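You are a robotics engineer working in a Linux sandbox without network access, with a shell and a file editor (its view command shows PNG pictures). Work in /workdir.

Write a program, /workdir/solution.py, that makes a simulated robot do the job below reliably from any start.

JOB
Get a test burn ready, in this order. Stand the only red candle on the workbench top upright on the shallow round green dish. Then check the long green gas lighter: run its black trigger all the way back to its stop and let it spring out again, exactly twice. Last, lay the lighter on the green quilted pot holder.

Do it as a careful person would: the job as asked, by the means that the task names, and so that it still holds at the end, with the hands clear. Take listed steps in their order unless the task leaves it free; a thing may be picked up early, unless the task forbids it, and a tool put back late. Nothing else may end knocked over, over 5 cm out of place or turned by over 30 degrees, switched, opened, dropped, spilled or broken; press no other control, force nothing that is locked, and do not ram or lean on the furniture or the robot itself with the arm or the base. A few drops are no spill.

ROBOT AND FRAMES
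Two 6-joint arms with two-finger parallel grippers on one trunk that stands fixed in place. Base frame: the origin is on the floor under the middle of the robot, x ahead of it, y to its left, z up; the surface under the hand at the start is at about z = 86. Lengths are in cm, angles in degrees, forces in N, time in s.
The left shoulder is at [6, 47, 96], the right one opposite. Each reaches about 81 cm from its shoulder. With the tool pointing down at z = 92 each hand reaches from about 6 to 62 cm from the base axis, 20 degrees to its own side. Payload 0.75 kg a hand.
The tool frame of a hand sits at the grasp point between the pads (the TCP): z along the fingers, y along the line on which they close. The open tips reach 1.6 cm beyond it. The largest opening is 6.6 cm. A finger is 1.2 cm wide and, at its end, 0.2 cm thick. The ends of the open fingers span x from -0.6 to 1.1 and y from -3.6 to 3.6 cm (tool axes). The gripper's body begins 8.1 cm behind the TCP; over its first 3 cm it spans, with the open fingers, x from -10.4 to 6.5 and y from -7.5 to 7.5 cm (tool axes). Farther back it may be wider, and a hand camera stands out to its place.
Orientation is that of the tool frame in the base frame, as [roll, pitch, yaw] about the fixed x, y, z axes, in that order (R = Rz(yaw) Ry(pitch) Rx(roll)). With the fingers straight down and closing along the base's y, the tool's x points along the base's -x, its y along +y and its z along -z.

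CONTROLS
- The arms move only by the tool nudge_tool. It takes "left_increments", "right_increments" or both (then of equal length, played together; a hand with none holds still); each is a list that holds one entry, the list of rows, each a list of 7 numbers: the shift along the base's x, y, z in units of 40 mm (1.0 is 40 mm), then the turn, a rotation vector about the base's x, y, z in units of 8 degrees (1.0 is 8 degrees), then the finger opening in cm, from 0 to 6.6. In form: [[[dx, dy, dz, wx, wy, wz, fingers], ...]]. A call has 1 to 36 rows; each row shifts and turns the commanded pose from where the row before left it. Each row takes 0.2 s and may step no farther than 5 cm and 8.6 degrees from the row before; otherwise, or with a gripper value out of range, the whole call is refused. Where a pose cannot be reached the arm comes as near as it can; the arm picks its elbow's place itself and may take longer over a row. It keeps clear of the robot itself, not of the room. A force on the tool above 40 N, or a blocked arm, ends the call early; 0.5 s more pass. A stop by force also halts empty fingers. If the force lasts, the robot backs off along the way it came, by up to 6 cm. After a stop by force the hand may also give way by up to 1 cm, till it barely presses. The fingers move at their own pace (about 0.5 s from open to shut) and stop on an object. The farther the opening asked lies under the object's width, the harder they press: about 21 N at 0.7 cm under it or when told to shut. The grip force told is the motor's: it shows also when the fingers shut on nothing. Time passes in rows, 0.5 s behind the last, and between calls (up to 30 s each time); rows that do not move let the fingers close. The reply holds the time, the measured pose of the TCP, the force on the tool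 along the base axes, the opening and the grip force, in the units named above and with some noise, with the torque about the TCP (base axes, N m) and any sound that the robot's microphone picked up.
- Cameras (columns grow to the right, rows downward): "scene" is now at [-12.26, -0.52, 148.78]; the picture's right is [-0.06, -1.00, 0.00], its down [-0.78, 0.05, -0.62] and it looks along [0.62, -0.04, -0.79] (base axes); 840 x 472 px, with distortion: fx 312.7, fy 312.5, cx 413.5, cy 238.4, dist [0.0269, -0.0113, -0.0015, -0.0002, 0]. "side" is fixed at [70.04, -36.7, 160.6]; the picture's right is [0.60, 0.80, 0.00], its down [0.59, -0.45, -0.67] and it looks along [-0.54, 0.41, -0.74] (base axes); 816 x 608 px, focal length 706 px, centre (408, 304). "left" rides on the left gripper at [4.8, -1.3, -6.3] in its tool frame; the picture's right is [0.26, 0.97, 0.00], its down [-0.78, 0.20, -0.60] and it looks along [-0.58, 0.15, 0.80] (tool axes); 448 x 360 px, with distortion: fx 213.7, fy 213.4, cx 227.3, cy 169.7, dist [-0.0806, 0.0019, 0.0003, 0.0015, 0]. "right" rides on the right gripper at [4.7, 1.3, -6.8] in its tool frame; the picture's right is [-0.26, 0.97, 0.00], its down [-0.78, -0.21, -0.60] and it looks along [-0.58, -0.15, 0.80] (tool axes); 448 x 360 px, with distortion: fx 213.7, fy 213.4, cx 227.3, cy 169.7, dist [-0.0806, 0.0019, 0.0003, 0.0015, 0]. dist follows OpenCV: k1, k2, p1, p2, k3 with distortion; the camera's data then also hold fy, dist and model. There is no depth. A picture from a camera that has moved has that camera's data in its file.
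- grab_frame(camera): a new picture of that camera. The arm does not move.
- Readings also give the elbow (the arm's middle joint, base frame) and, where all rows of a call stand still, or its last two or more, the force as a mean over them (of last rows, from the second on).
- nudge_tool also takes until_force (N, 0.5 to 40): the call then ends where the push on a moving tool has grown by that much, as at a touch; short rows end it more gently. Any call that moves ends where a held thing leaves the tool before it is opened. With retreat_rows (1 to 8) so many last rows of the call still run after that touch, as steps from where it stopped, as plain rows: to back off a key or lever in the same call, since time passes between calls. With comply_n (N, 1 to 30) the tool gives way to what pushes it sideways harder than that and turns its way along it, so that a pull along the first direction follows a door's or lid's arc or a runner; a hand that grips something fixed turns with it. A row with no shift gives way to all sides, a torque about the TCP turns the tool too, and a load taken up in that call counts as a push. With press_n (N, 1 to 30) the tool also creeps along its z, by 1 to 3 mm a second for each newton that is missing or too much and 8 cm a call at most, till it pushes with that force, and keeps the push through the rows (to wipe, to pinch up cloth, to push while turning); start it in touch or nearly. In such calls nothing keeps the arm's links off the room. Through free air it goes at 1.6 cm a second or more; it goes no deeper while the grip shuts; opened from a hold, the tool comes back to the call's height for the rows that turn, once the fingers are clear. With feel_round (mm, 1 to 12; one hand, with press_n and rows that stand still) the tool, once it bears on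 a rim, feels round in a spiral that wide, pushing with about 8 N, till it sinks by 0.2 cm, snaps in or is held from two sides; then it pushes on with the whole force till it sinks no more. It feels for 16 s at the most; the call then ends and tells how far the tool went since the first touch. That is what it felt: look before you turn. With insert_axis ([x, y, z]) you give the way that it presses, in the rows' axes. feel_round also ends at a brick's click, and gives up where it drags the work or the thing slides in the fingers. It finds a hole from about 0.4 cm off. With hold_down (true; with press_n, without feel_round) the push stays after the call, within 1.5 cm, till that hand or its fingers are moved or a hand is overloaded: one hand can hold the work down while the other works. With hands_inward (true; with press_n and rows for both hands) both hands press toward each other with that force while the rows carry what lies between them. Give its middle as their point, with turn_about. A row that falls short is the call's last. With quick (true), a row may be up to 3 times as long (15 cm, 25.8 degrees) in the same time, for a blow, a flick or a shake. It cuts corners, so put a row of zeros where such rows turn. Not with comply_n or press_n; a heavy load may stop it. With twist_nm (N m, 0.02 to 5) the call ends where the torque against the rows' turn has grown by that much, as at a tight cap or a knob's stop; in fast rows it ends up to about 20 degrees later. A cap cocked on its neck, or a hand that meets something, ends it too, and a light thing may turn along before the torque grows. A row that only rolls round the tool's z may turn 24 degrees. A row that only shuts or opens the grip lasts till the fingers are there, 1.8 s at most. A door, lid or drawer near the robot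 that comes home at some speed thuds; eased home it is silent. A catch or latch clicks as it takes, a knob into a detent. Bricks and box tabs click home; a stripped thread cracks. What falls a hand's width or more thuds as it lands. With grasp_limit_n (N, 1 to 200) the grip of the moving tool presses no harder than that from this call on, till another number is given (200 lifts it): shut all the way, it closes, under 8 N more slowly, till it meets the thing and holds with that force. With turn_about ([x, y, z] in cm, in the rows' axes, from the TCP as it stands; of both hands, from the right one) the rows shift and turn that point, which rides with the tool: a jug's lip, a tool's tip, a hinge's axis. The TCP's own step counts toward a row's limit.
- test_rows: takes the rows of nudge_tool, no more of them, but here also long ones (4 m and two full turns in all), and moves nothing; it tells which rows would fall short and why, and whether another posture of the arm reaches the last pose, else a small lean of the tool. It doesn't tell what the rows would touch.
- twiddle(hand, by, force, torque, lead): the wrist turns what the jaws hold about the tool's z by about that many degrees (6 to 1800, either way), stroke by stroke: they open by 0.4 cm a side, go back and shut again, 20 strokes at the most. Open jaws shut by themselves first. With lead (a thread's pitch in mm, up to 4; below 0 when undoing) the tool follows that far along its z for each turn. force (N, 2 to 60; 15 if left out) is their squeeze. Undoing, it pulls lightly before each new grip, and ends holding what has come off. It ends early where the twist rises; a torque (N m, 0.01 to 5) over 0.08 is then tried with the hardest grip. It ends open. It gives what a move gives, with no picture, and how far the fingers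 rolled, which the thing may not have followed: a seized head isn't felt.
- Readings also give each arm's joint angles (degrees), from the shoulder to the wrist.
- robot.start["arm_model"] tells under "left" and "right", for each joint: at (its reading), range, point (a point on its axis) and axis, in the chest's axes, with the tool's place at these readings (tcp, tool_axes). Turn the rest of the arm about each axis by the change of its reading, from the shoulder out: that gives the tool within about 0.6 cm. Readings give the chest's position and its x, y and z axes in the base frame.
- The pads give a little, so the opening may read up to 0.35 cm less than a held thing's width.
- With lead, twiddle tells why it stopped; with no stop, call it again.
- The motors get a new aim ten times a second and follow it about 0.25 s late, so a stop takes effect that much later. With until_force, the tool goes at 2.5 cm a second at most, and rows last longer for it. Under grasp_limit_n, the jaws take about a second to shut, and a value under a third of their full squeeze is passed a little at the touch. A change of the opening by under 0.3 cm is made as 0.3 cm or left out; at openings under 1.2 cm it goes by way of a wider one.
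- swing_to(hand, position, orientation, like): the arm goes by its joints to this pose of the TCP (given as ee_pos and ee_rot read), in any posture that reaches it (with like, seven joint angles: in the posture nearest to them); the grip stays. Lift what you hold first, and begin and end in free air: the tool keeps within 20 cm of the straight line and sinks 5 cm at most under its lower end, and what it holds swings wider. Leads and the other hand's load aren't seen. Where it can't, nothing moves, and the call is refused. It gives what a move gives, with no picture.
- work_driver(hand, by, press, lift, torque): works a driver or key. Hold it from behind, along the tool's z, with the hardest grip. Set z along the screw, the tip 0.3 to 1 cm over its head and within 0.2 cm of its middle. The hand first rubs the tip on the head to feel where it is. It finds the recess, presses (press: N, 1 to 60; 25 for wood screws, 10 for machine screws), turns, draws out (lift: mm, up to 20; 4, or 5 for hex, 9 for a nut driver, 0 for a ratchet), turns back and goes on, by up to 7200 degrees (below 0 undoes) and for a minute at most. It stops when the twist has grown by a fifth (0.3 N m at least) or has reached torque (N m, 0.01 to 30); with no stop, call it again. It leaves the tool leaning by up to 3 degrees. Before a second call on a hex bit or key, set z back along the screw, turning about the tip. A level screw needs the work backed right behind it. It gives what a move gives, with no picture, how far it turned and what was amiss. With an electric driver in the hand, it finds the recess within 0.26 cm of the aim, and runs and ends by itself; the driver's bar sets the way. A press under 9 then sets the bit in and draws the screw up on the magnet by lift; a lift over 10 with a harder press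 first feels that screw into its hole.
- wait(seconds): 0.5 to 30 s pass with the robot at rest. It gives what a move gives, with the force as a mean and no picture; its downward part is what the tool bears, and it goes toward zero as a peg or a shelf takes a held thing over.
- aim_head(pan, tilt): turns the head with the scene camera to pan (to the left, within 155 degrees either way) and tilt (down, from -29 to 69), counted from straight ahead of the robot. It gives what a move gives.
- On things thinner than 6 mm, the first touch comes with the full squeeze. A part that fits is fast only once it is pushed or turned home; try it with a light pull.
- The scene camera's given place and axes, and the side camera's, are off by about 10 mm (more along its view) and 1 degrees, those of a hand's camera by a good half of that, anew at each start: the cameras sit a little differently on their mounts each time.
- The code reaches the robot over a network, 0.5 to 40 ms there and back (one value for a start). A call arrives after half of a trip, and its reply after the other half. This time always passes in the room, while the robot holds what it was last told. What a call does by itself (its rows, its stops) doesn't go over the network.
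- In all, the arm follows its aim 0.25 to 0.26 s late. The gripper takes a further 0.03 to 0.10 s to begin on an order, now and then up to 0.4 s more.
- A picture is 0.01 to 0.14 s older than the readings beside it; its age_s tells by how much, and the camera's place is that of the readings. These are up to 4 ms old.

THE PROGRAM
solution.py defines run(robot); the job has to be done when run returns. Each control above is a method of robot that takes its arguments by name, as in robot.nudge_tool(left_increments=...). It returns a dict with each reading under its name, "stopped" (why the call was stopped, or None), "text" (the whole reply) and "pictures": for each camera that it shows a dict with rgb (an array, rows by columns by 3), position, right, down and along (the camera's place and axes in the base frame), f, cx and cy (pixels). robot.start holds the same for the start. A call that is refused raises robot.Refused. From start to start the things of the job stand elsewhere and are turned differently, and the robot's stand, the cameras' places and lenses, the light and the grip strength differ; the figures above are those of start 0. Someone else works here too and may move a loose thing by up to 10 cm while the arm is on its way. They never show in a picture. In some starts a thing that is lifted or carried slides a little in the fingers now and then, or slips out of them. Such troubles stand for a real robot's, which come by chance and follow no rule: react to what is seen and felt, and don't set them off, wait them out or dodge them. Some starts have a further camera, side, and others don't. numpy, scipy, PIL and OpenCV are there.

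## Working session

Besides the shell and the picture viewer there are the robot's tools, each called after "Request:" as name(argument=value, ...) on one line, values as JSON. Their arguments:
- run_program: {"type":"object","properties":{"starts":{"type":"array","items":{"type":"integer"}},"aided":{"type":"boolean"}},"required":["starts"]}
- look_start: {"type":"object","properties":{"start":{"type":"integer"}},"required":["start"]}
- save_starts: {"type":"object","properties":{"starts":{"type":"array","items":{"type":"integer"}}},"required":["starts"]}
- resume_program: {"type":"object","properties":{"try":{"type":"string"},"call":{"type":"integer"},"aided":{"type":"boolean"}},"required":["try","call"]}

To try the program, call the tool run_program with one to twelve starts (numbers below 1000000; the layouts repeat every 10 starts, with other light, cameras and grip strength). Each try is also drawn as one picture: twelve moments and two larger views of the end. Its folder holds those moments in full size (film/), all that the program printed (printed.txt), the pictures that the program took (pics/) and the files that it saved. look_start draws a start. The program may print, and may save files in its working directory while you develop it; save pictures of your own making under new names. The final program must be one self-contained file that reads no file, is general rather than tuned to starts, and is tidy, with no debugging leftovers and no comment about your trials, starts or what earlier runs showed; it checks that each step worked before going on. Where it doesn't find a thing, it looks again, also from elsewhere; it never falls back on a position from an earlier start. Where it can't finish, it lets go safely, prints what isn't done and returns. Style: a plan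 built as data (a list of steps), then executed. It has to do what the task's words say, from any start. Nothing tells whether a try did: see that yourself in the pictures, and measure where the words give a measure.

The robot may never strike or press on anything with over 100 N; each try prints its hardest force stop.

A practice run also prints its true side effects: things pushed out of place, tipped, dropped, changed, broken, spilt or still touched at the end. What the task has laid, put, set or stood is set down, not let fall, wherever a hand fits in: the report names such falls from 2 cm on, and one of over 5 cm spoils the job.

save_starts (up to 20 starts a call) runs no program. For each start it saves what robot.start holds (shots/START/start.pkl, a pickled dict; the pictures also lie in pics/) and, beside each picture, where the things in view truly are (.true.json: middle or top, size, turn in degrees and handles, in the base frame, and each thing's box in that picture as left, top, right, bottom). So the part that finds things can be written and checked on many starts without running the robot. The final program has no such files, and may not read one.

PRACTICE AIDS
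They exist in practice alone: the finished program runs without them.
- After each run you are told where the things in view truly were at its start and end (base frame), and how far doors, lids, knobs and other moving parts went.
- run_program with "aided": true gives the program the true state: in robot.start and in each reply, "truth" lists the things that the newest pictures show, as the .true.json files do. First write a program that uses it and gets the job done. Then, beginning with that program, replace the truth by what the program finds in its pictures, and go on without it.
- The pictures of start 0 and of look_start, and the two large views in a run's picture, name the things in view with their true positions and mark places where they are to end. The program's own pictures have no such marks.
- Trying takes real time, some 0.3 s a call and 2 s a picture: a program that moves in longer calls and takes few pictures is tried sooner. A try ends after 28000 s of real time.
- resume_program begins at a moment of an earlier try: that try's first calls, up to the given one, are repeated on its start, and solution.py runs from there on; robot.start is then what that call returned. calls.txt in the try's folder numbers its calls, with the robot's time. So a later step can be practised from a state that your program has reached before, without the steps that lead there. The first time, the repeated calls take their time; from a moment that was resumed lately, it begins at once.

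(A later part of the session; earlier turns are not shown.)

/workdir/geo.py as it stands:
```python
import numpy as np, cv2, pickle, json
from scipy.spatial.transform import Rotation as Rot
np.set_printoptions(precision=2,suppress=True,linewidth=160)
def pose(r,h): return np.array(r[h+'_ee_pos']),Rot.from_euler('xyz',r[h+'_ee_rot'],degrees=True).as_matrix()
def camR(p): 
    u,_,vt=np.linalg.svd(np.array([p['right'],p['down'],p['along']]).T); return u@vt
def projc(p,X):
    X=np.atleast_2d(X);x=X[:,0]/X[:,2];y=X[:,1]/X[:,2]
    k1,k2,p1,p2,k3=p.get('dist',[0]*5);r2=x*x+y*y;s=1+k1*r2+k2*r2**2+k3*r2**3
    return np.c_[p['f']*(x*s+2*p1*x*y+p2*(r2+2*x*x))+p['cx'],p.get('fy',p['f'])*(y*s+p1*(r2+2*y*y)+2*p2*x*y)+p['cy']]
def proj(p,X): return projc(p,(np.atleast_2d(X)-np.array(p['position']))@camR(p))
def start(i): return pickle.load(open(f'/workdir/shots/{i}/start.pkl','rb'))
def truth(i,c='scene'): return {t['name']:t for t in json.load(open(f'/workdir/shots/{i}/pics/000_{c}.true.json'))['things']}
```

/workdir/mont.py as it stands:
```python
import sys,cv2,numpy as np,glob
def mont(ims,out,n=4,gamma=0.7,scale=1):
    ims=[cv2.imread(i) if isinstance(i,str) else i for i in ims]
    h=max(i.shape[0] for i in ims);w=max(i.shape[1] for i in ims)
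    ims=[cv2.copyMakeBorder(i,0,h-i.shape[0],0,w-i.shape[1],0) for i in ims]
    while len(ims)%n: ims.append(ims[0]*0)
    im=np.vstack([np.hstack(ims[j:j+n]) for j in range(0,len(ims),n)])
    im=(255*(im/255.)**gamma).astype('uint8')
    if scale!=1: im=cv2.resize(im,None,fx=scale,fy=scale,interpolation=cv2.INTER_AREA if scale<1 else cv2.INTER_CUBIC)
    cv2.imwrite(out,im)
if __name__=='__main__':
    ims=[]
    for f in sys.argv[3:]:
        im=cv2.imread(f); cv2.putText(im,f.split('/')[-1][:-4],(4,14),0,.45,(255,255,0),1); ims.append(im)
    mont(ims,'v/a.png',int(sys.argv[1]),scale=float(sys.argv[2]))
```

View /workdir/runs/005_start9/film.png

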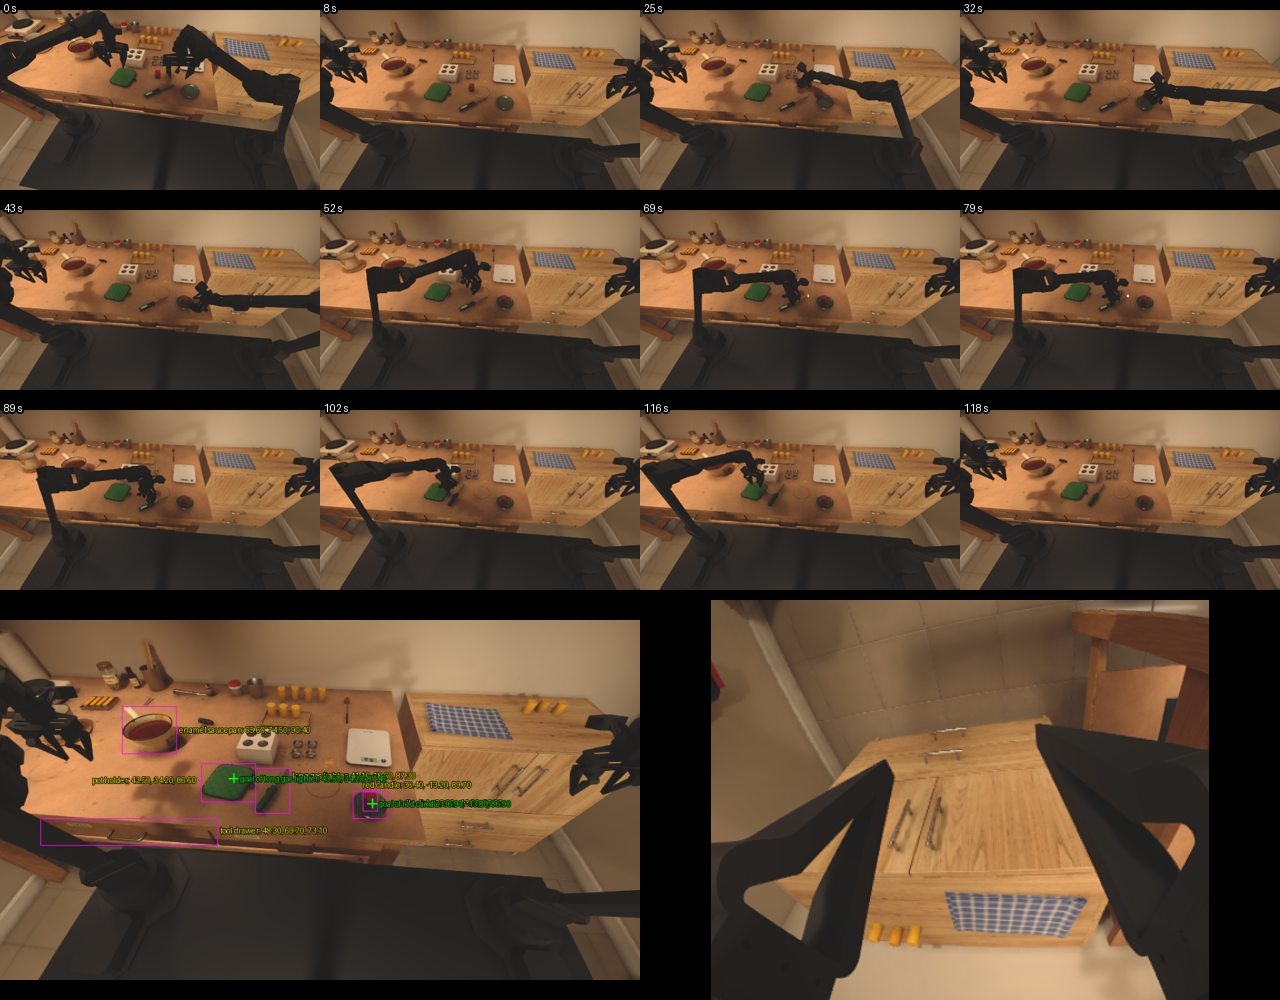

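```bash
cd /workdir; cat >> geo.py <<'EOF'
def log(s,run='005'): return pickle.load(open(f'/workdir/runs/{run}_start{s}/log.pkl','rb'))
EOF
python3 -c "
from geo import *
from mont import mont
ims=[]
for s in (9,0,4):
    L=[l for l in log(s)[0] if l['cam']=='right']
    ims+=[L[i]['p']['rgb'][:,:,::-1] for i in (1,2,3,4,6,7,8,9,11,12)]
mont(ims,'v/a.png',5,scale=.8,gamma=.8)
for s in range(10):
    L=log(s)[0]; 
    for n in ('red candle','candle dish','long gas lighter','pot holder','kitchen scale','silicone candle mould'):
        for a,b in zip(L,L[1:]):
            if n in a['T'] and np.linalg.norm(np.array(a['T'][n]['centre'])-b['T'][n]['centre'])>1.5 and 'held' not in b['tag']: print(s,n,a['tag'],b['tag'],a['r']['t'],b['r']['t'],a['T'][n]['centre'],b['T'][n]['centre'],a['T'][n]['yaw'],b['T'][n]['yaw'])
"
```

```text
0 long gas lighter lheld lplaced 101.1 110.5 [28.1, 34.0, 92.2] [28.3, 34.6, 88.1] 58.0 59.0
1 long gas lighter lheld lplaced 96.0 104.7 [34.5, 26.4, 92.3] [33.0, 26.0, 88.0] -166.0 -168.0
2 long gas lighter lighter lighter 51.9 54.5 [26.1, 16.8, 87.0] [30.3, 10.7, 87.0] -147.0 -147.0
2 long gas lighter lheld lplaced 103.7 112.5 [36.2, 41.5, 92.2] [36.4, 41.5, 88.1] -102.0 -101.0
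3 long gas lighter lheld lplaced 98.3 107.2 [37.0, 45.3, 92.5] [37.2, 45.9, 88.1] 53.0 55.0
4 long gas lighter lheld lplaced 97.3 106.7 [29.2, 20.3, 91.7] [29.5, 19.4, 88.1] 99.0 98.0
5 long gas lighter lheld lplaced 90.6 99.8 [47.1, 38.5, 91.6] [47.2, 38.7, 88.2] -98.0 -98.0
6 long gas lighter lheld lplaced 102.2 111.6 [36.4, 30.8, 91.6] [36.1, 30.2, 88.1] 59.0 59.0
7 long gas lighter lheld lplaced 99.5 109.8 [40.1, 44.1, 92.8] [39.6, 43.2, 87.9] 69.0 69.0
8 long gas lighter lheld lplaced 99.4 108.6 [27.7, 44.0, 92.5] [27.2, 42.1, 87.9] 83.0 85.0
9 red candle park candle 7.6 14.0 [46.7, 9.1, 89.2] [53.0, 3.2, 89.2] 27.0 26.0
9 pot holder lheld lplaced 103.8 115.7 [42.5, 31.6, 86.6] [43.5, 34.2, 86.6] 170.0 170.0
```

View /workdir/v/a.png

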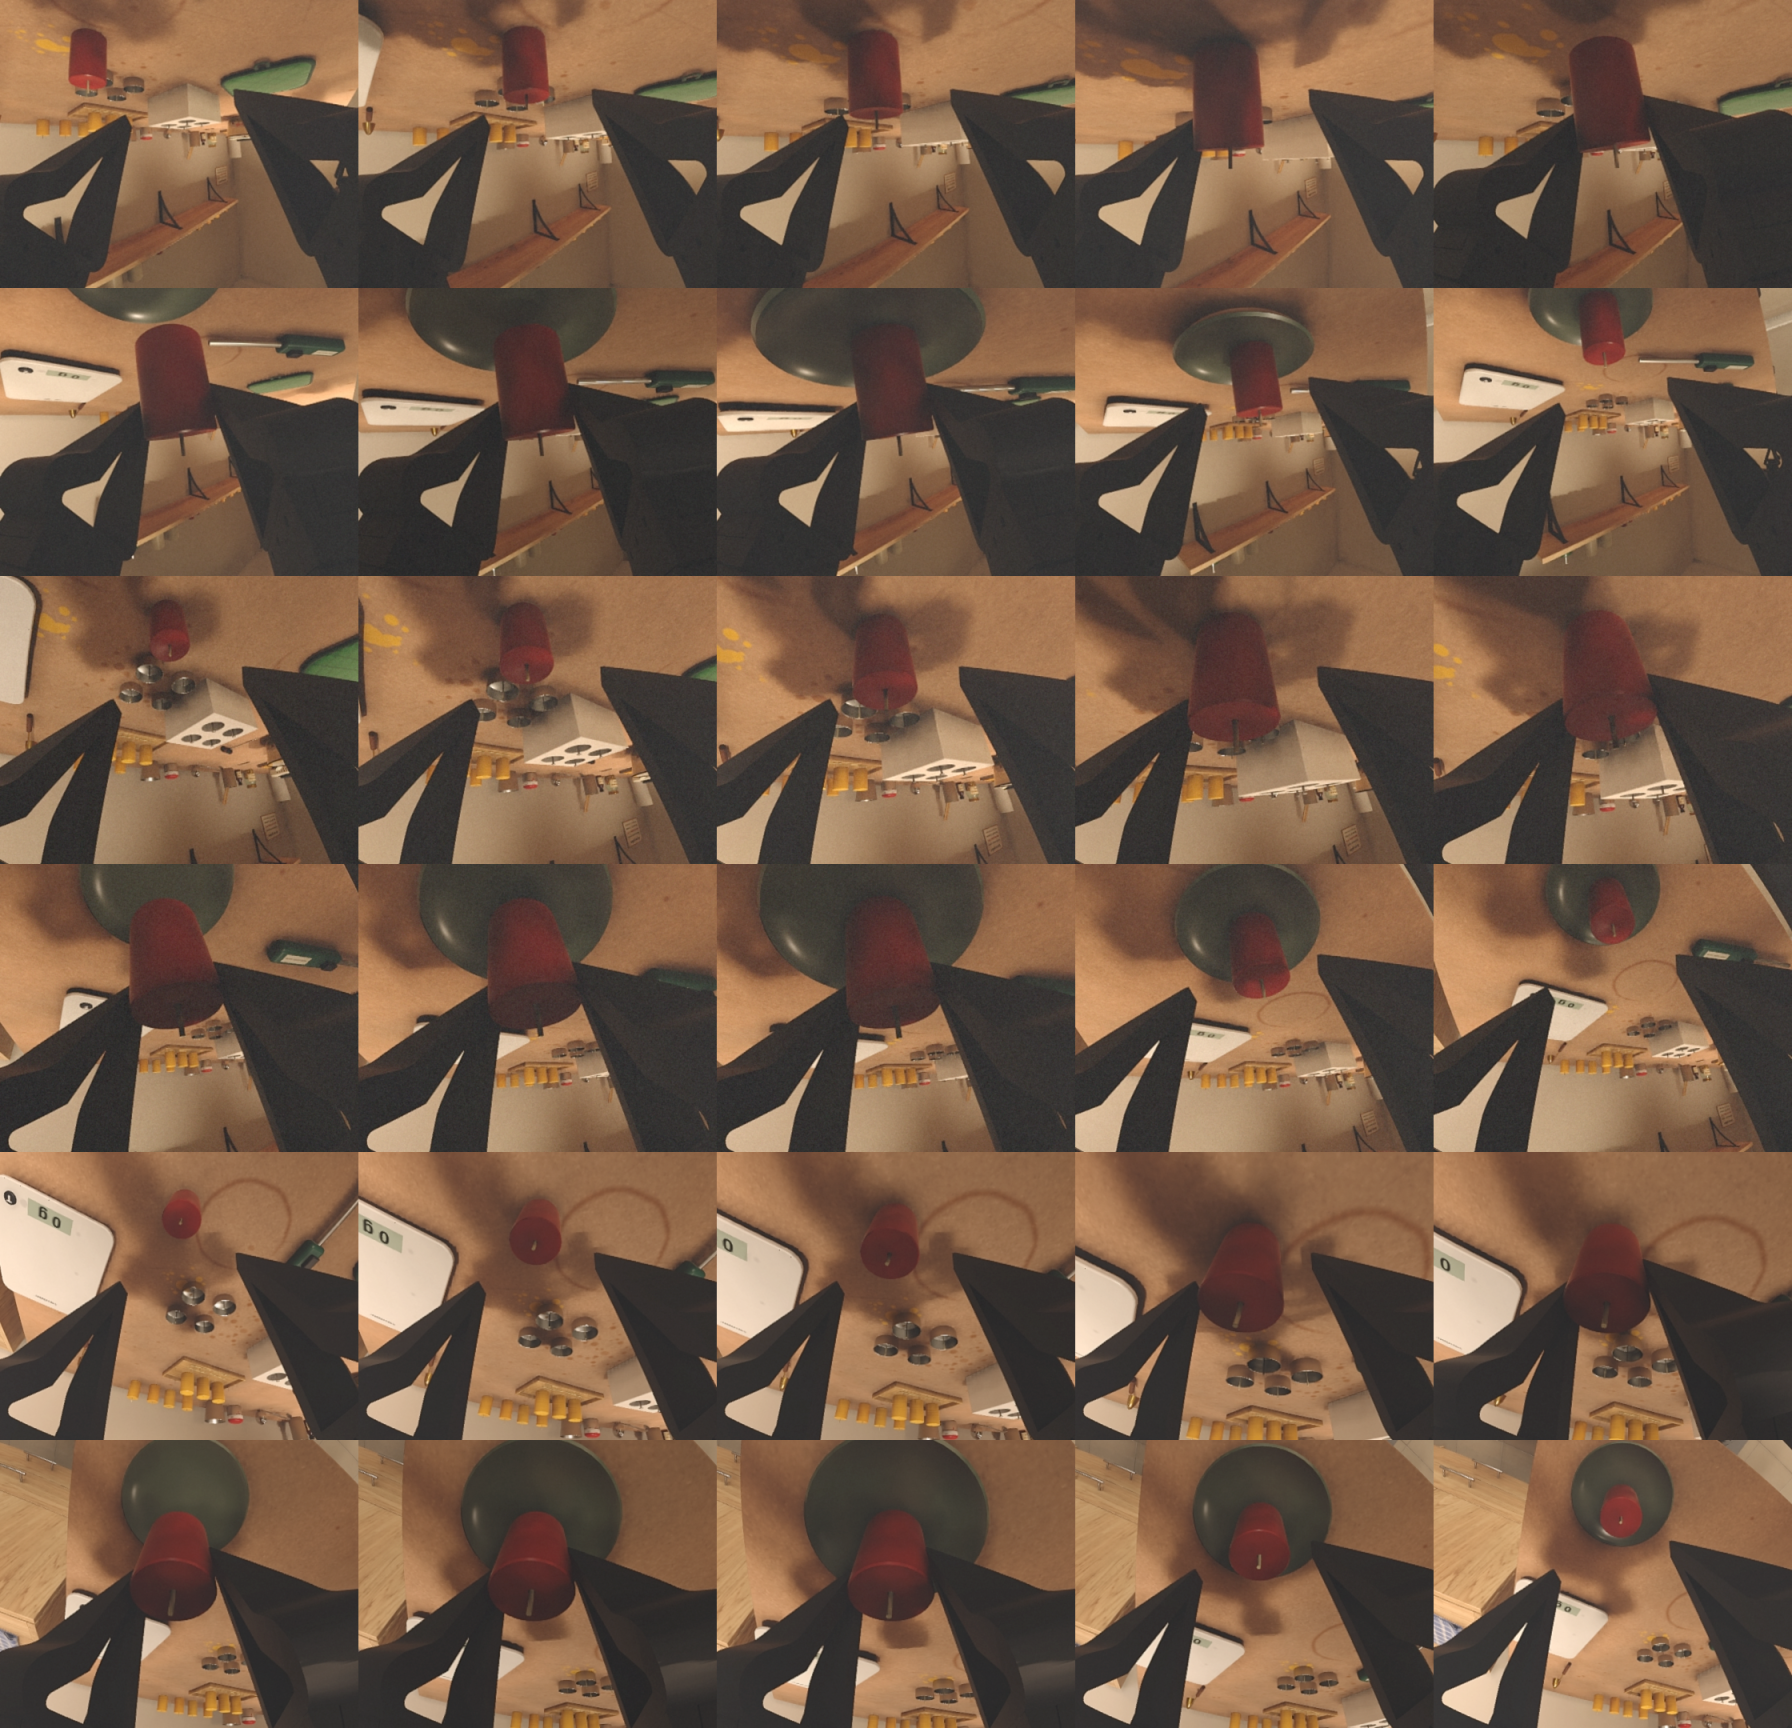

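```bash
cd /workdir; python3 -c "
from geo import *
from mont import mont
import collections
S=collections.defaultdict(list)
for i in range(40):
    s=start(i);T=truth(i);im=cv2.GaussianBlur(s['pictures']['scene']['rgb'].astype('f4'),(0,0),1)
    for n in ('red candle','candle dish','pot holder','lighter trigger'):
        if n in T and 'box' in T[n]:
            b=T[n]['box'];u,v=(b[0]+b[2])//2,(b[1]+b[3])//2;k=3
            px=im[v-k:v+k+1,u-k:u+k+1].reshape(-1,3)
            if n[0]=='l': px=im[v-8:v+9,u-8:u+9].reshape(-1,3);px=px[np.argsort(px[:,0]/px[:,1])[:25]]
            S[n].append(np.median(px,0))
    u=proj(s['pictures']['scene'],[5,0,84])[0].astype(int);S['robot'].append(np.median(im[u[1]-10:u[1]+10,u[0]-60:u[0]+60].reshape(-1,3),0))
    for c in('scene','left','right'):
        x=s['pictures'][c]['rgb'].reshape(-1,3).astype(float);x=x[(x[:,0]>1.25*x[:,1])&(x[:,0]>70)];S['tab'+c].append(np.median(x,0))
        if c!='scene':
            x=s['pictures'][c]['rgb'][150:].reshape(-1,3).astype(float);S['fing'+c].append(np.median(x[x.max(1)<50],0))
for n,v in S.items():
    v=np.array(v);f=np.c_[v,np.log(v[:,0]/v[:,1]),np.log(v[:,2]/v[:,1])]
    print(n,len(v),*np.percentile(f,[3,50,97],axis=0))
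ims=[]
for s,c,k in ((0,'scene',0),(0,'right',4),(0,'right',8),(6,'left',4),(9,'right',9),(3,'left',4)):
    p=[l for l in log(s)[0] if l['cam']==c][k]['p'];im=p['rgb']
    if c=='scene': im=cv2.resize(im[130:330,220:544],(448,276),interpolation=cv2.INTER_CUBIC)
    f=np.log(cv2.GaussianBlur(im.astype('f4'),(0,0),1)+1)
    ims+=[im[:,:,::-1],cv2.applyColorMap(np.clip((f[...,0]-f[...,1]+.6)/1.8*255,0,255).astype('u1'),cv2.COLORMAP_TURBO)]
mont(ims,'v/a.png',4,gamma=1,scale=.9)
"
```

```text
red candle 40 [58.57 30.01 28.24  0.63 -0.16] [92.35 35.42 31.66  0.97 -0.1 ] [116.94  39.12  35.63   1.11  -0.04]
candle dish 40 [47.27 43.98 36.33  0.01 -0.39] [58.98 56.88 42.06  0.04 -0.31] [74.98 71.32 50.7   0.1  -0.18]
pot holder 40 [44.23 69.66 36.04 -0.5  -0.76] [54.03 82.6  42.67 -0.43 -0.69] [64.97 96.89 48.01 -0.37 -0.58]
lighter trigger 40 [34.77 37.41 32.32 -0.24 -0.31] [39.32 44.34 37.15 -0.13 -0.19] [47.72 59.53 46.37 -0.06 -0.1 ]
robot 40 [nan nan nan nan nan] [nan nan nan nan nan] [nan nan nan nan nan]
tabscene 40 [120.19  89.34  56.17   0.29  -0.52] [136.5   97.5   64.     0.34  -0.43] [163.   111.    74.32   0.4   -0.37]
tableft 40 [122.17  82.17  50.     0.35  -0.51] [140.    97.    60.     0.38  -0.47] [161.   111.83  73.49   0.41  -0.41]
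fingleft 40 [30.17 29.   27.17 -0.02 -0.1 ] [35.   33.   31.5   0.06 -0.03] [42.83 40.   38.83  0.12  0.  ]
tabright 40 [110.51  73.34  45.17   0.26  -0.51] [128.    88.5   57.     0.36  -0.44] [149.96 105.66  68.83   0.41  -0.37]
fingright 40 [29.   27.17 25.17  0.03 -0.09] [36.   33.   31.    0.06 -0.05] [41.83 38.   36.83  0.13 -0.  ]
numpy/_core/fromnumeric.py:3860: RuntimeWarning: Mean of empty slice.
  return _methods._mean(a, axis=axis, dtype=dtype,
numpy/_core/_methods.py:136: RuntimeWarning: invalid value encountered in divide
  ret = um.true_divide(
```

View /workdir/v/a.png

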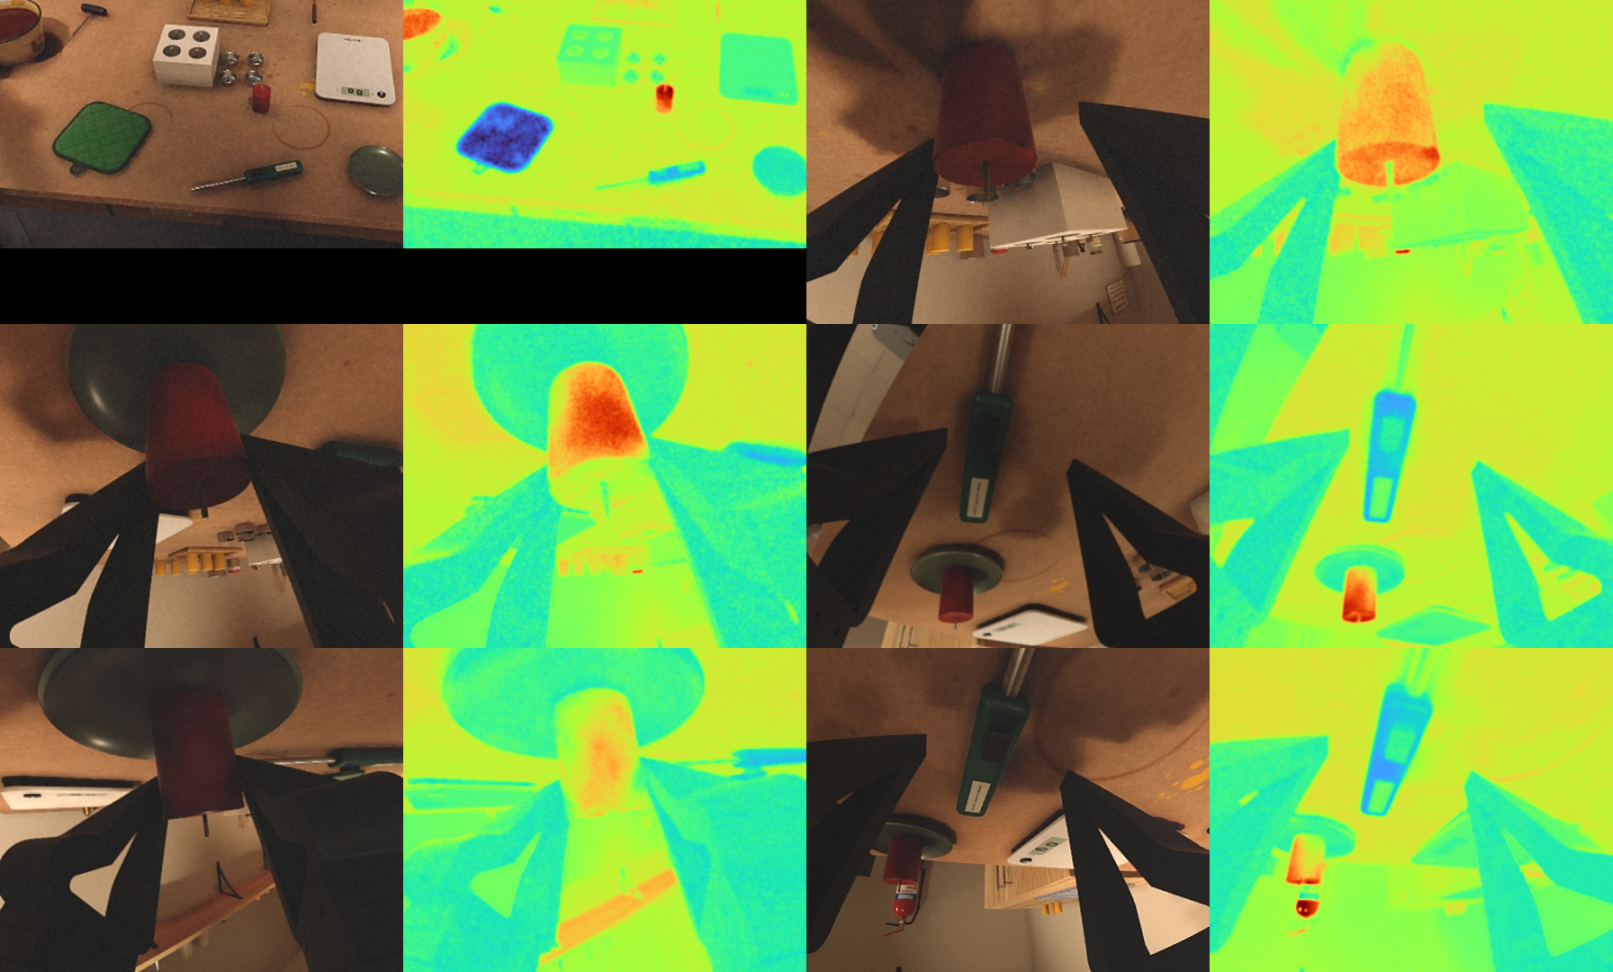

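```bash
cd /workdir; cat > t1.py <<'EOF'
from geo import *
from mont import mont
def ramp(x,a,b): return np.clip((x-a)/(b-a),0,1)
def classes(rgb,sig=1.0):
    im=cv2.GaussianBlur(rgb.astype('f4'),(0,0),sig)
    sm=cv2.GaussianBlur(im,(0,0),3)[::3,::3].reshape(-1,3)
    black=sm[sm.sum(1)<=np.percentile(sm.sum(1),1)].mean(0)
    x=np.maximum(im-black+2,0.5);r,g,b=x.transpose(2,0,1)
    hue=np.degrees(np.arctan2(g-b,r-g));hue=(hue+90)%360-90;ch=np.hypot(g-b,r-g);v=x.max(2);sat=ch/(v+3)
    return black,hue,ch,sat,v
if __name__=='__main__':
  ims=[]
  for s,c,k in ((0,'scene',0),(8,'scene',0),(0,'right',4),(6,'left',4),(9,'right',9),(7,'left',13)):
    p=[l for l in log(s)[0] if l['cam']==c][k]['p'];im=p['rgb']
    black,hue,ch,sat,v=classes(im,.7 if c=='scene' else 1.2);print(black)
    o=[im[:,:,::-1],(cv2.applyColorMap(np.clip((hue+20)/200*255,0,255).astype('u1'),cv2.COLORMAP_TURBO)*ramp(ch,1,6)[...,None]).astype('u1'),cv2.applyColorMap(np.clip(sat*255,0,255).astype('u1'),cv2.COLORMAP_TURBO)]
    if c=='scene': o=[cv2.resize(i[110:370,220:544],(448,360),interpolation=cv2.INTER_CUBIC) for i in o]
    ims+=o
  ims[1][-12:,:400]=cv2.applyColorMap(np.linspace(0,255,400).astype('u1')[None],cv2.COLORMAP_TURBO);ims[1][-12:,:400:40]=255
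  mont(ims,'v/a.png',6,gamma=1,scale=.7)
EOF
python3 t1.py
```

```text
[32.29 31.88 32.85]
[33.   32.23 31.54]
[33.26 31.34 30.47]
[26.69 25.95 25.39]
[32.33 31.63 31.46]
[33.17 31.87 31.31]
```

View /workdir/v/a.png

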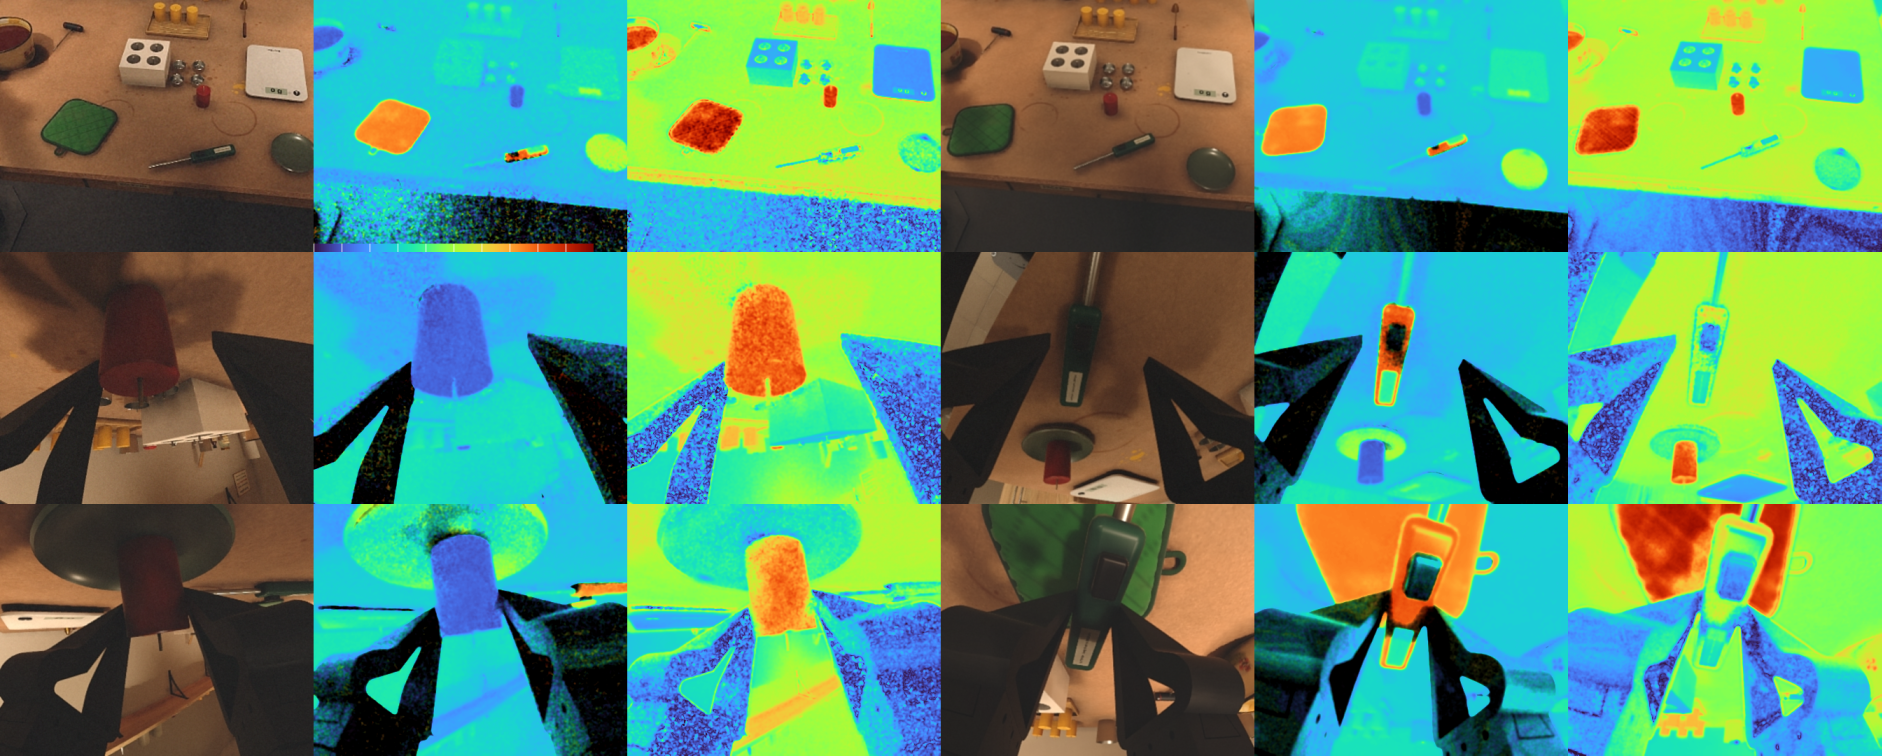

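```bash
cd /workdir; cat > p1_vision.py <<'EOF'
"""Get a test burn ready: candle on the dish, lighter clicked twice, lighter on the pot holder.

The head camera finds the things roughly. The hand cameras, calibrated against their own
fingers, then give each thing's place relative to the fingertips by fitting its outline.
Lengths are in cm, angles in degrees, forces in N.
"""
from collections import namedtuple

import cv2
import numpy as np
from scipy.optimize import least_squares
from scipy.spatial.transform import Rotation

# ---------------------------------------------------------------- geometry

UP = np.array([0.0, 0.0, 1.0])
BENCH_Z = 86.0
WORK_AREA = ((12.0, 75.0), (-55.0, 65.0))


def rot(vector):
    """Rotation matrix of a rotation vector."""
    return cv2.Rodrigues(np.radians(np.asarray(vector, float)))[0]


def rotvec(matrix):
    return Rotation.from_matrix(matrix).as_rotvec(degrees=True)


def norm(vector):
    return float(np.linalg.norm(vector))


def flat(vector):
    return np.array([vector[0], vector[1], 0.0])


def direction(angle):
    return np.array([np.cos(np.radians(angle)), np.sin(np.radians(angle)), 0.0])


def angle_of(vector):
    return float(np.degrees(np.arctan2(vector[1], vector[0])))


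def wrap(angle, period=360.0):
    return (angle + period / 2) % period - period / 2


def ramp(values, zero, one):
    return np.clip((values - zero) / (one - zero), 0.0, 1.0)


def grid(*axes):
    return np.stack(np.meshgrid(*axes, indexing="ij"), -1).reshape(-1, len(axes)).astype(float)


def ring(radius, z, count=48):
    return np.array([radius * direction(a) + z * UP for a in np.arange(count) * 360 / count])


def rounded(corners, radius, heights=(-90, -60, -30, 0, 30, 60, 90)):
    """Points on the hull of balls round the given corners."""
    ball = np.vstack([ring(radius * direction(h)[0], radius * direction(h)[1], 24) for h in heights])
    return (corners[:, None] + ball).reshape(-1, 3)


def in_work_area(point):
    return all(low < value < high for value, (low, high) in zip(point, WORK_AREA))


# ---------------------------------------------------------------- the things

# A shape is a list of convex parts, each a cloud of surface points and the name of its colour.
# The candle's and the lighter's origins lie on their axes; the lighter's barrel points along x.
CANDLE_RADIUS, CANDLE_HALF = 1.9, 2.6
CANDLE = [(np.vstack([ring(CANDLE_RADIUS, -CANDLE_HALF), ring(CANDLE_RADIUS, CANDLE_HALF)]), "red")]
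DISH_RADIUS, DISH_FLOOR = 5.5, 0.5
DISH = [(np.vstack([ring(DISH_RADIUS, 1.2), ring(DISH_RADIUS - 0.1, 1.5), ring(3.3, 0.0)]), "olive")]
HOLDER_TOP = 1.1
HOLDER = [(rounded(grid([-4.4, 4.4], [-4.4, 4.4], [0.2, 0.7]), 3.0, [0]), "green")]
LIGHTER = [(rounded(grid([-10.1, 0.1], [-0.9, 0.9], [-0.6, 0.6]), 0.4), "dark green"),
           (grid([-9.5, -5.3], [-0.7, 0.7], [1.0]), "pale")]
TRIGGER_TOP = np.array([-1.7, 0.0, 1.8])
TRIGGER_TRAVEL = 0.5

# `tilt` is the small rotation by which the hand truly differs from its reading.
Sighting = namedtuple("Sighting", "position axes tilt quality")


# ---------------------------------------------------------------- pictures

def sample(image, pixels):
    """Image values at an array (..., 2) of pixels; zero outside the image."""
    maps = np.atleast_2d(pixels[..., 0]), np.atleast_2d(pixels[..., 1])
    values = cv2.remap(image, *(m.astype(np.float32) for m in maps), cv2.INTER_LINEAR)
    return values.reshape(pixels.shape[:-1] + image.shape[2:])


class Picture:
    """A camera frame with its pose, and soft masks of the colours that matter."""

    def __init__(self, data):
        self.lens = np.array([[data["f"], 0, data["cx"]],
                              [0, data.get("fy", data["f"]), data["cy"]], [0, 0, 1]], float)
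        self.distortion = np.array(data.get("dist", np.zeros(5)), float)
        self.position = np.array(data["position"], float)
        self.axes = rot(rotvec(np.array([data["right"], data["down"], data["along"]]).T))
        self.pivot = None
        self.rgb = cv2.GaussianBlur(np.asarray(data["rgb"], np.float32), (0, 0), 0.9)
        self.clear = np.zeros(self.rgb.shape[:2], np.float32)
        self.clear[3:-3, 3:-3] = 1
        self.masks = self._colour_masks()

    def _colour_masks(self):
        pixels = cv2.blur(self.rgb, (9, 9))[::3, ::3].reshape(-1, 3)
        black = pixels[pixels.sum(1) <= np.percentile(pixels.sum(1), 1)].mean(0)
        r, g, b = np.maximum(self.rgb - black + 2, 0.5).transpose(2, 0, 1)
        self.value = np.maximum(r, g)
        chroma = np.hypot(g - b, r - g)
        self.saturation = chroma / (self.value + 3)
        hue = wrap(np.degrees(np.arctan2(g - b, r - g)) - 90) + 90
        coloured = ramp(chroma, 2, 5)
        green = coloured * ramp(hue, 90, 110) * ramp(hue, 190, 175)
        vivid = ramp(self.saturation, 0.68, 0.8) * ramp(hue, 140, 132)
        return {
            "red": ramp(chroma, 4, 8) * ramp(hue, 24, 14) * ramp(hue, -35, -20)
            * ramp(self.saturation, 0.3, 0.45),
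            "olive": coloured * ramp(hue, 52, 64) * ramp(hue, 120, 105) * ramp(self.saturation, 0.7, 0.55)
            * ramp(self.value, 110, 80),
            "green": green,
            "vivid green": green * vivid,
            "dark green": green * (1 - vivid),
            "pale": ramp(self.saturation, 0.55, 0.45) * ramp(hue, 90, 70) * ramp(self.value, 16, 28),
        }

    def pixels_of(self, local):
        """Pixels of points given in the camera's own frame."""
        x, y = np.moveaxis(local[..., :2] / np.maximum(local[..., 2:], 0.5), -1, 0)
        k1, k2, p1, p2, k3 = self.distortion
        r2 = np.minimum(x * x + y * y, 3.0)
        scale = 1 + r2 * (k1 + r2 * (k2 + r2 * k3)) + 2 * (p1 * y + p2 * x)
        return np.stack([x * scale + p2 * r2, y * scale + p1 * r2], -1) \
            * np.diag(self.lens)[:2] + self.lens[:2, 2]

    def project(self, points, tilt=None):
        if tilt is not None and self.pivot is not None:
            points = self.pivot + (points - self.pivot) @ rot(tilt)
        return self.pixels_of((points - self.position) @ self.axes)

    def on_plane(self, pixels, z):
        """Where the pixels' rays meet a level plane; far off for rays that do not."""
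        ideal = cv2.undistortPoints(np.asarray(pixels, float).reshape(-1, 1, 2), self.lens, self.distortion)
        rays = np.c_[ideal[:, 0], np.ones(len(ideal))] @ self.axes.T
        return self.position + rays * (self.position[2] - z) / np.maximum(-rays[:, 2:], 0.01)

    def blobs(self, colour, least=25):
        """Pixel lists of the patches of a colour, largest first."""
        mask = (self.masks[colour] * self.clear > 0.5).astype(np.uint8)
        mask = cv2.morphologyEx(mask, cv2.MORPH_OPEN, np.ones((4, 4), np.uint8))
        _, labels, stats, _ = cv2.connectedComponentsWithStats(mask)
        areas = stats[1:, cv2.CC_STAT_AREA]
        return [np.argwhere(labels == i + 1)[:, ::-1] for i in np.argsort(-areas)[:8] if areas[i] >= least]

    def hide(self, pixels, margin=3):
        """Leave the hull of these pixels out of all fitting."""
        hull = cv2.convexHull(np.clip(pixels, -2000, 2000).astype(np.int32))
        cv2.fillConvexPoly(self.clear, hull, 0)
        cv2.polylines(self.clear, [hull], True, 0, 2 * margin)

    def mean(self, image, pixels):
        """Mean of an image over those of the pixels that are in clear view."""
        weights = sample(self.clear, pixels)
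        return float((sample(image, pixels) * weights).sum() / max(weights.sum(), 1.0))

    def edges(self, pixels, normals, reach, colour=None):
        """Seek along each normal where a colour ends or, with none given, the sharpest change."""
        step, width = (1.0, 3) if colour else (0.25, 4)
        offsets = np.arange(-reach - (width - 0.5) * step, reach + width * step, step)
        lines = pixels[:, None] + offsets[:, None] * normals[:, None]
        sums = np.cumsum(sample(self.masks[colour] if colour else self.rgb, lines), 1) / width
        sums = np.concatenate([0 * sums[:, :1], sums], 1)
        drop = 2 * sums[:, width:-width] - sums[:, :-2 * width] - sums[:, 2 * width:]
        strength = drop / 0.3 if colour else np.linalg.norm(drop, axis=2) / 2.5
        places = np.linspace(-reach, reach, strength.shape[1])
        best = (strength * (1 - 0.25 * np.abs(places) / reach)).argmax(1)
        found = pixels + places[best, None] * normals
        good = (strength.max(1) > 1) & (np.abs(places[best]) < reach) & (sample(self.clear, found) > 0.9)
        return found, good


def unit_normals(pixels, further):
    tangents = further - pixels
    return tangents[:, ::-1] * [1, -1] / (np.linalg.norm(tangents, axis=1, keepdims=True) + 1e-9)


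# ---------------------------------------------------------------- hand cameras

FINGERTIP = np.array([0.29, 0.0, 1.6])


def finger_corners(opening, side, length=1.0):
    """The outline of one finger's end in the tool frame: outer edge, tip, inner edge."""
    outer, inner = np.array([0.775, 0.225, 1.6]), np.array([-0.19, -0.01, 1.6])
    corners = np.array([outer + length * np.array([0.536, 1.079, -2.6]), outer, [0.775, -0.01, 1.6],
                        inner, inner + length * np.array([-1.607, 0.441, -4.5])])
    return (corners + [0, opening / 2, 0]) * [1, side, 1]


def calibrate_mount(picture, place, axes, opening):
    """Refine a hand camera's pose in the tool frame from its view of the open fingers.

    Returns the place, the axes and the share of the fingers' outline that agrees.
    """
    points, ahead = [], []
    for side in (-1, 1):
        corners = finger_corners(opening, side)
        for first, count in ((0, 14), (2, 6), (3, 18)):
            span = corners[first + 1] - corners[first]
            line = corners[first] + np.linspace(0.15, norm(span) - 0.15, count)[:, None] * span / norm(span)
            points.append(line)
            ahead.append(line - 0.01 * side * span)
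    points, ahead = np.vstack(points), np.vstack(ahead)

    def seen(x, which):
        return picture.pixels_of(((which - place) @ axes - x[:3]) @ rot(x[3:]))

    normals = unit_normals(seen(np.zeros(6), points), seen(np.zeros(6), ahead))
    shifts = grid(np.arange(-2, 2, 0.13), np.arange(-2, 2, 0.13), np.arange(-3, 3, 0.3))
    trial = picture.pixels_of((points - place) @ axes - shifts[:, None])
    light = np.log(picture.value + 25)
    contrast = np.clip(sample(light, trial + 4 * normals) - sample(light, trial - 4 * normals), -0.7, 0.7)
    x = np.r_[shifts[contrast.sum(1).argmax()], 0, 0, 0]
    for reach in (6, 3, 2):
        normals = unit_normals(seen(x, points), seen(x, ahead))
        found, good = picture.edges(seen(x, points), normals, reach)

        def misses(x):
            return ((seen(x, points) - found) * normals).sum(1)

        x = least_squares(lambda x: np.r_[misses(x)[good] / 0.5, x / [0.6, 0.6, 1, 0.5, 0.5, 0.5]],
                          x, loss="soft_l1", f_scale=2).x
    return place + axes @ x[:3], axes @ rot(x[3:]), float(np.mean(good & (np.abs(misses(x)) < 1)))


# ---------------------------------------------------------------- finding things

def outline(cloud, pixels, count):
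    """Evenly spread points on a convex part's outline, and points just further along it."""
    hull = cv2.convexHull(pixels.astype(np.float32), returnPoints=False)[:, 0]
    corners = cloud[np.r_[hull, hull[0]]]
    walked = np.r_[0, np.cumsum(np.linalg.norm(np.diff(corners, axis=0), axis=1))]
    stops = (np.arange(count) + 0.5) * walked[-1] / count
    return [np.stack([np.interp(stops + more, walked, c) for c in corners.T], 1) for more in (0, 0.02)]


def fit_shape(picture, shape, position, axes, tilt=(0, 0, 0), free_z=0.6, free_tilt=3.0):
    """Fit a shape's outline: its place and turn, and for a hand camera the hand's true tilt."""
    if picture.pivot is None:
        free_z, free_tilt, reaches = 0.02, 1.0, (8, 4, 2, 1.5)
    else:
        reaches = (20, 12, 6, 3, 2)
    start = np.r_[0, 0, 0, 0, tilt[:2]].astype(float)
    spread = np.array([5, 5, free_z, 20, free_tilt, free_tilt])

    def placed(x, points):
        return position + x[:3] + points @ (rot(UP * x[3]) @ axes).T

    def seen(x, points):
        return picture.project(placed(x, points), (x[4], x[5], 0))

    def undistorted(x, points):
        world = placed(x, points)
        if picture.pivot is not None:
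            world = picture.pivot + (world - picture.pivot) @ rot((x[4], x[5], 0))
        local = (world - picture.position) @ picture.axes
        return 1000 * local[:, :2] / np.maximum(local[:, 2:], 0.5)

    x = start
    for reach in reaches:
        rough = reach > 3
        parts = []
        for (cloud, colour), count in zip(shape, (90, 36)):
            points, ahead = outline(cloud, undistorted(x, cloud), count)
            normals = unit_normals(seen(x, points), seen(x, ahead))
            parts.append((points, normals,
                          *picture.edges(seen(x, points), normals, reach, colour if rough else None)))
        points, normals, found, good = (np.concatenate(column) for column in zip(*parts))
        if good.sum() < 12:
            return Sighting(position, axes, np.array(tilt, float), 0.0)
        noise = reach / 3 if rough else 0.8

        def misses(x):
            return ((seen(x, points) - found) * normals).sum(1)

        def costs(x):
            scaled = misses(x)[good] / noise
            return np.r_[0.6 * np.sign(scaled) * np.sqrt(np.log1p(scaled ** 2)), (x - start) / spread]

        x = least_squares(costs, x, x_scale=[1, 1, 1, 5, 5, 5], max_nfev=15).x
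    in_view = sample(picture.clear, seen(x, points)) > 0.9
    quality = (good & (np.abs(misses(x)) < 1.2)).sum() / max(in_view.sum(), 0.5 * len(points))
    return Sighting(position + x[:3], rot(UP * x[3]) @ axes, np.r_[x[4:], 0], float(quality))
EOF
cat > dev.py <<'EOF'
from geo import *
from mont import mont
import importlib,sys
import p1_vision as V
def mounts(L):
    M={}
    for l in L:
        if l['tag']=='park':
            h=l['cam'];P,R=pose(l['r'],h);p=V.Picture(l['p']);M[h]=V.calibrate_mount(p,R.T@(p.position-P),R.T@p.axes,l['r'][h+'_opening'])
    return M
def pic(l,M):
    p=V.Picture(l['p']);h=l['cam']
    if h!='scene':
        P,R=pose(l['r'],h);p.position=P+R@M[h][0];p.axes=R@M[h][1];p.pivot=P
        for s in(-1,1): p.hide(p.project(P+V.finger_corners(l['r'][h+'_opening'],s,1.5)@R.T))
    return p
def draw(l,p,shape,s,col=(0,255,255),im=None):
    im=cv2.resize(l['p']['rgb'][:,:,::-1],None,fx=2,fy=2,interpolation=cv2.INTER_CUBIC) if im is None else im
    for cloud,c in shape:
        u=p.project(s.position+cloud@s.axes.T,s.tilt);pts,_=V.outline(cloud,u,70)
        for q in p.project(s.position+pts@s.axes.T,s.tilt): cv2.circle(im,tuple(int(round(2*x+.5)) for x in q),1,col,-1)
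    return im
def tpose(l,n):
    t=l['T'][n];c=np.array(t['centre'])
    if n=='red candle': return c-[0,0,3.2-V.CANDLE_HALF],np.eye(3)
    if n=='long gas lighter': return c,V.rot([0,0,t['yaw']+90])
    c[2]=86;return c,V.rot([0,0,t['yaw']])
EOF
cat > t2.py <<'EOF'
from dev import *
ims=[]
for s in range(10):
    L=log(s)[0];M=mounts(L);print(s,'mount',M['left'][2],M['right'][2])
    for k,l in enumerate([l for l in L if l['tag']=='lighter']):
        p=pic(l,M);c,A=tpose(l,'long gas lighter');f=V.fit_shape(p,V.LIGHTER,c,A)
        if k in(1,3,4,7): print('  ',k,f.position-c,'%.1f'%V.rotvec(f.axes@A.T)[2],f.tilt[:2],'%.2f'%f.quality)
        if k in(3,7) and s in (0,1,3,6): ims.append(draw(l,p,V.LIGHTER,f)[:560,250:650])
mont(ims,'v/a.png',4)
EOF
time python3 t2.py
```

```text
0 mount 0.9868421052631579 0.9868421052631579
   1 [ 0.65  0.07 -0.96] -1.4 [-1.68  1.63] 1.00
   3 [ 0.7  -0.03 -0.94] -1.7 [-1.28  1.55] 0.98
   4 [ 0.62 -0.06 -0.88] -2.5 [-1.43  1.87] 0.99
   7 [ 0.72  0.25 -0.78] -2.9 [1.33 1.84] 0.69
1 mount 0.9868421052631579 1.0
   1 [ 0.14  1.19 -0.5 ] 1.4 [ 1.33 -2.51] 0.98
   3 [ 0.35  1.18 -0.45] 1.9 [ 0.85 -2.2 ] 0.99
   4 [ 0.03  1.23 -0.64] 1.6 [ 0.69 -1.21] 1.00
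   7 [ 0.27  0.94 -0.17] 1.9 [ 0.54 -1.46] 0.87
2 mount 0.9868421052631579 0.9868421052631579
   1 [ 0.01 -0.29 -0.71] 0.9 [2.5 1.2] 1.00
   3 [ 0.02 -0.44 -0.75] 0.5 [2.62 1.45] 0.93
   4 [ 0.05 -0.45 -0.8 ] 0.4 [1.84 1.12] 0.92
   7 [ 0.18 -0.65 -0.53] 0.1 [ 2.82 -1.36] 0.69
3 mount 0.9868421052631579 0.9605263157894737
   1 [ 0.41 -0.72 -0.78] -3.2 [-1.07  1.07] 0.94
   3 [ 0.38 -1.07 -0.83] -3.3 [-0.57  0.01] 0.93
   4 [ 0.38 -1.13 -0.7 ] -3.3 [-1.09 -0.27] 0.93
   7 [ 0.18 -0.61 -0.43] -3.1 [-1.42 -1.64] 0.93
4 mount 1.0 1.0
   1 [ 0.29 -0.35 -0.48] 1.4 [ 0.53 -0.81] 0.99
   3 [ 0.5  -0.22 -0.51] 1.4 [-0.08 -0.62] 0.93
   4 [ 0.4  -0.18 -0.46] 1.2 [ 0.59 -0.74] 0.95
   7 [ 0.41  0.2  -0.45] 0.6 [ 5.26 -0.02] 0.79
5 mount 1.0 1.0
   1 [-0.2  0.3 -0.8] -3.4 [0.41 2.69] 0.96
   3 [-0.02  0.24 -0.66] -3.6 [0.42 2.35] 0.99
   4 [ 0.02  0.25 -0.67] -3.7 [1.11 2.3 ] 1.00
   7 [ 0.36 -0.11 -0.83] -3.5 [ 0.46 -0.53] 0.80
6 mount 1.0 0.9078947368421053
   1 [-1.1  -1.07 -0.51] 2.0 [2.57 0.36] 0.99
   3 [-0.85 -1.   -0.5 ] 2.3 [ 3.12 -0.07] 0.98
   4 [-0.77 -0.98 -0.55] 2.2 [ 3.36 -0.35] 1.00
   7 [-0.69 -0.74 -0.17] 2.0 [ 3.52 -2.45] 0.60
7 mount 1.0 0.9868421052631579
   1 [ 0.1  -0.19 -0.49] 1.2 [ 1.19 -1.12] 0.99
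   3 [ 0.23 -0.35 -0.47] 1.4 [ 1.62 -1.97] 0.93
   4 [ 0.02 -0.06 -0.43] 1.4 [ 1.4 -1.1] 1.00
   7 [-0.07 -0.03 -0.18] 1.4 [1.33 1.42] 0.69
8 mount 0.9868421052631579 0.9736842105263158
   1 [-0.24 -0.07 -0.45] -2.1 [ 0.29 -1.32] 0.99
   3 [-0.09  0.01 -0.38] -1.8 [ 0.34 -0.74] 0.87
   4 [-0.12  0.05 -0.45] -1.9 [ 1.05 -1.12] 0.88
   7 [ 0.07  0.3  -0.26] -1.7 [0.3  1.98] 0.68
9 mount 1.0 1.0
   1 [ 0.1  -0.19 -0.71] -0.3 [2.03 1.72] 0.99
   3 [ 0.13 -0.25 -0.67] -0.8 [2.99 1.02] 0.93
   4 [ 0.11 -0.31 -0.67] -0.7 [2.8  0.98] 1.00
   7 [ 0.1  -0.62 -0.53] -0.9 [ 2.37 -1.13] 0.78
real	0m6.720s
user	0m6.115s
sys	0m0.558s
```

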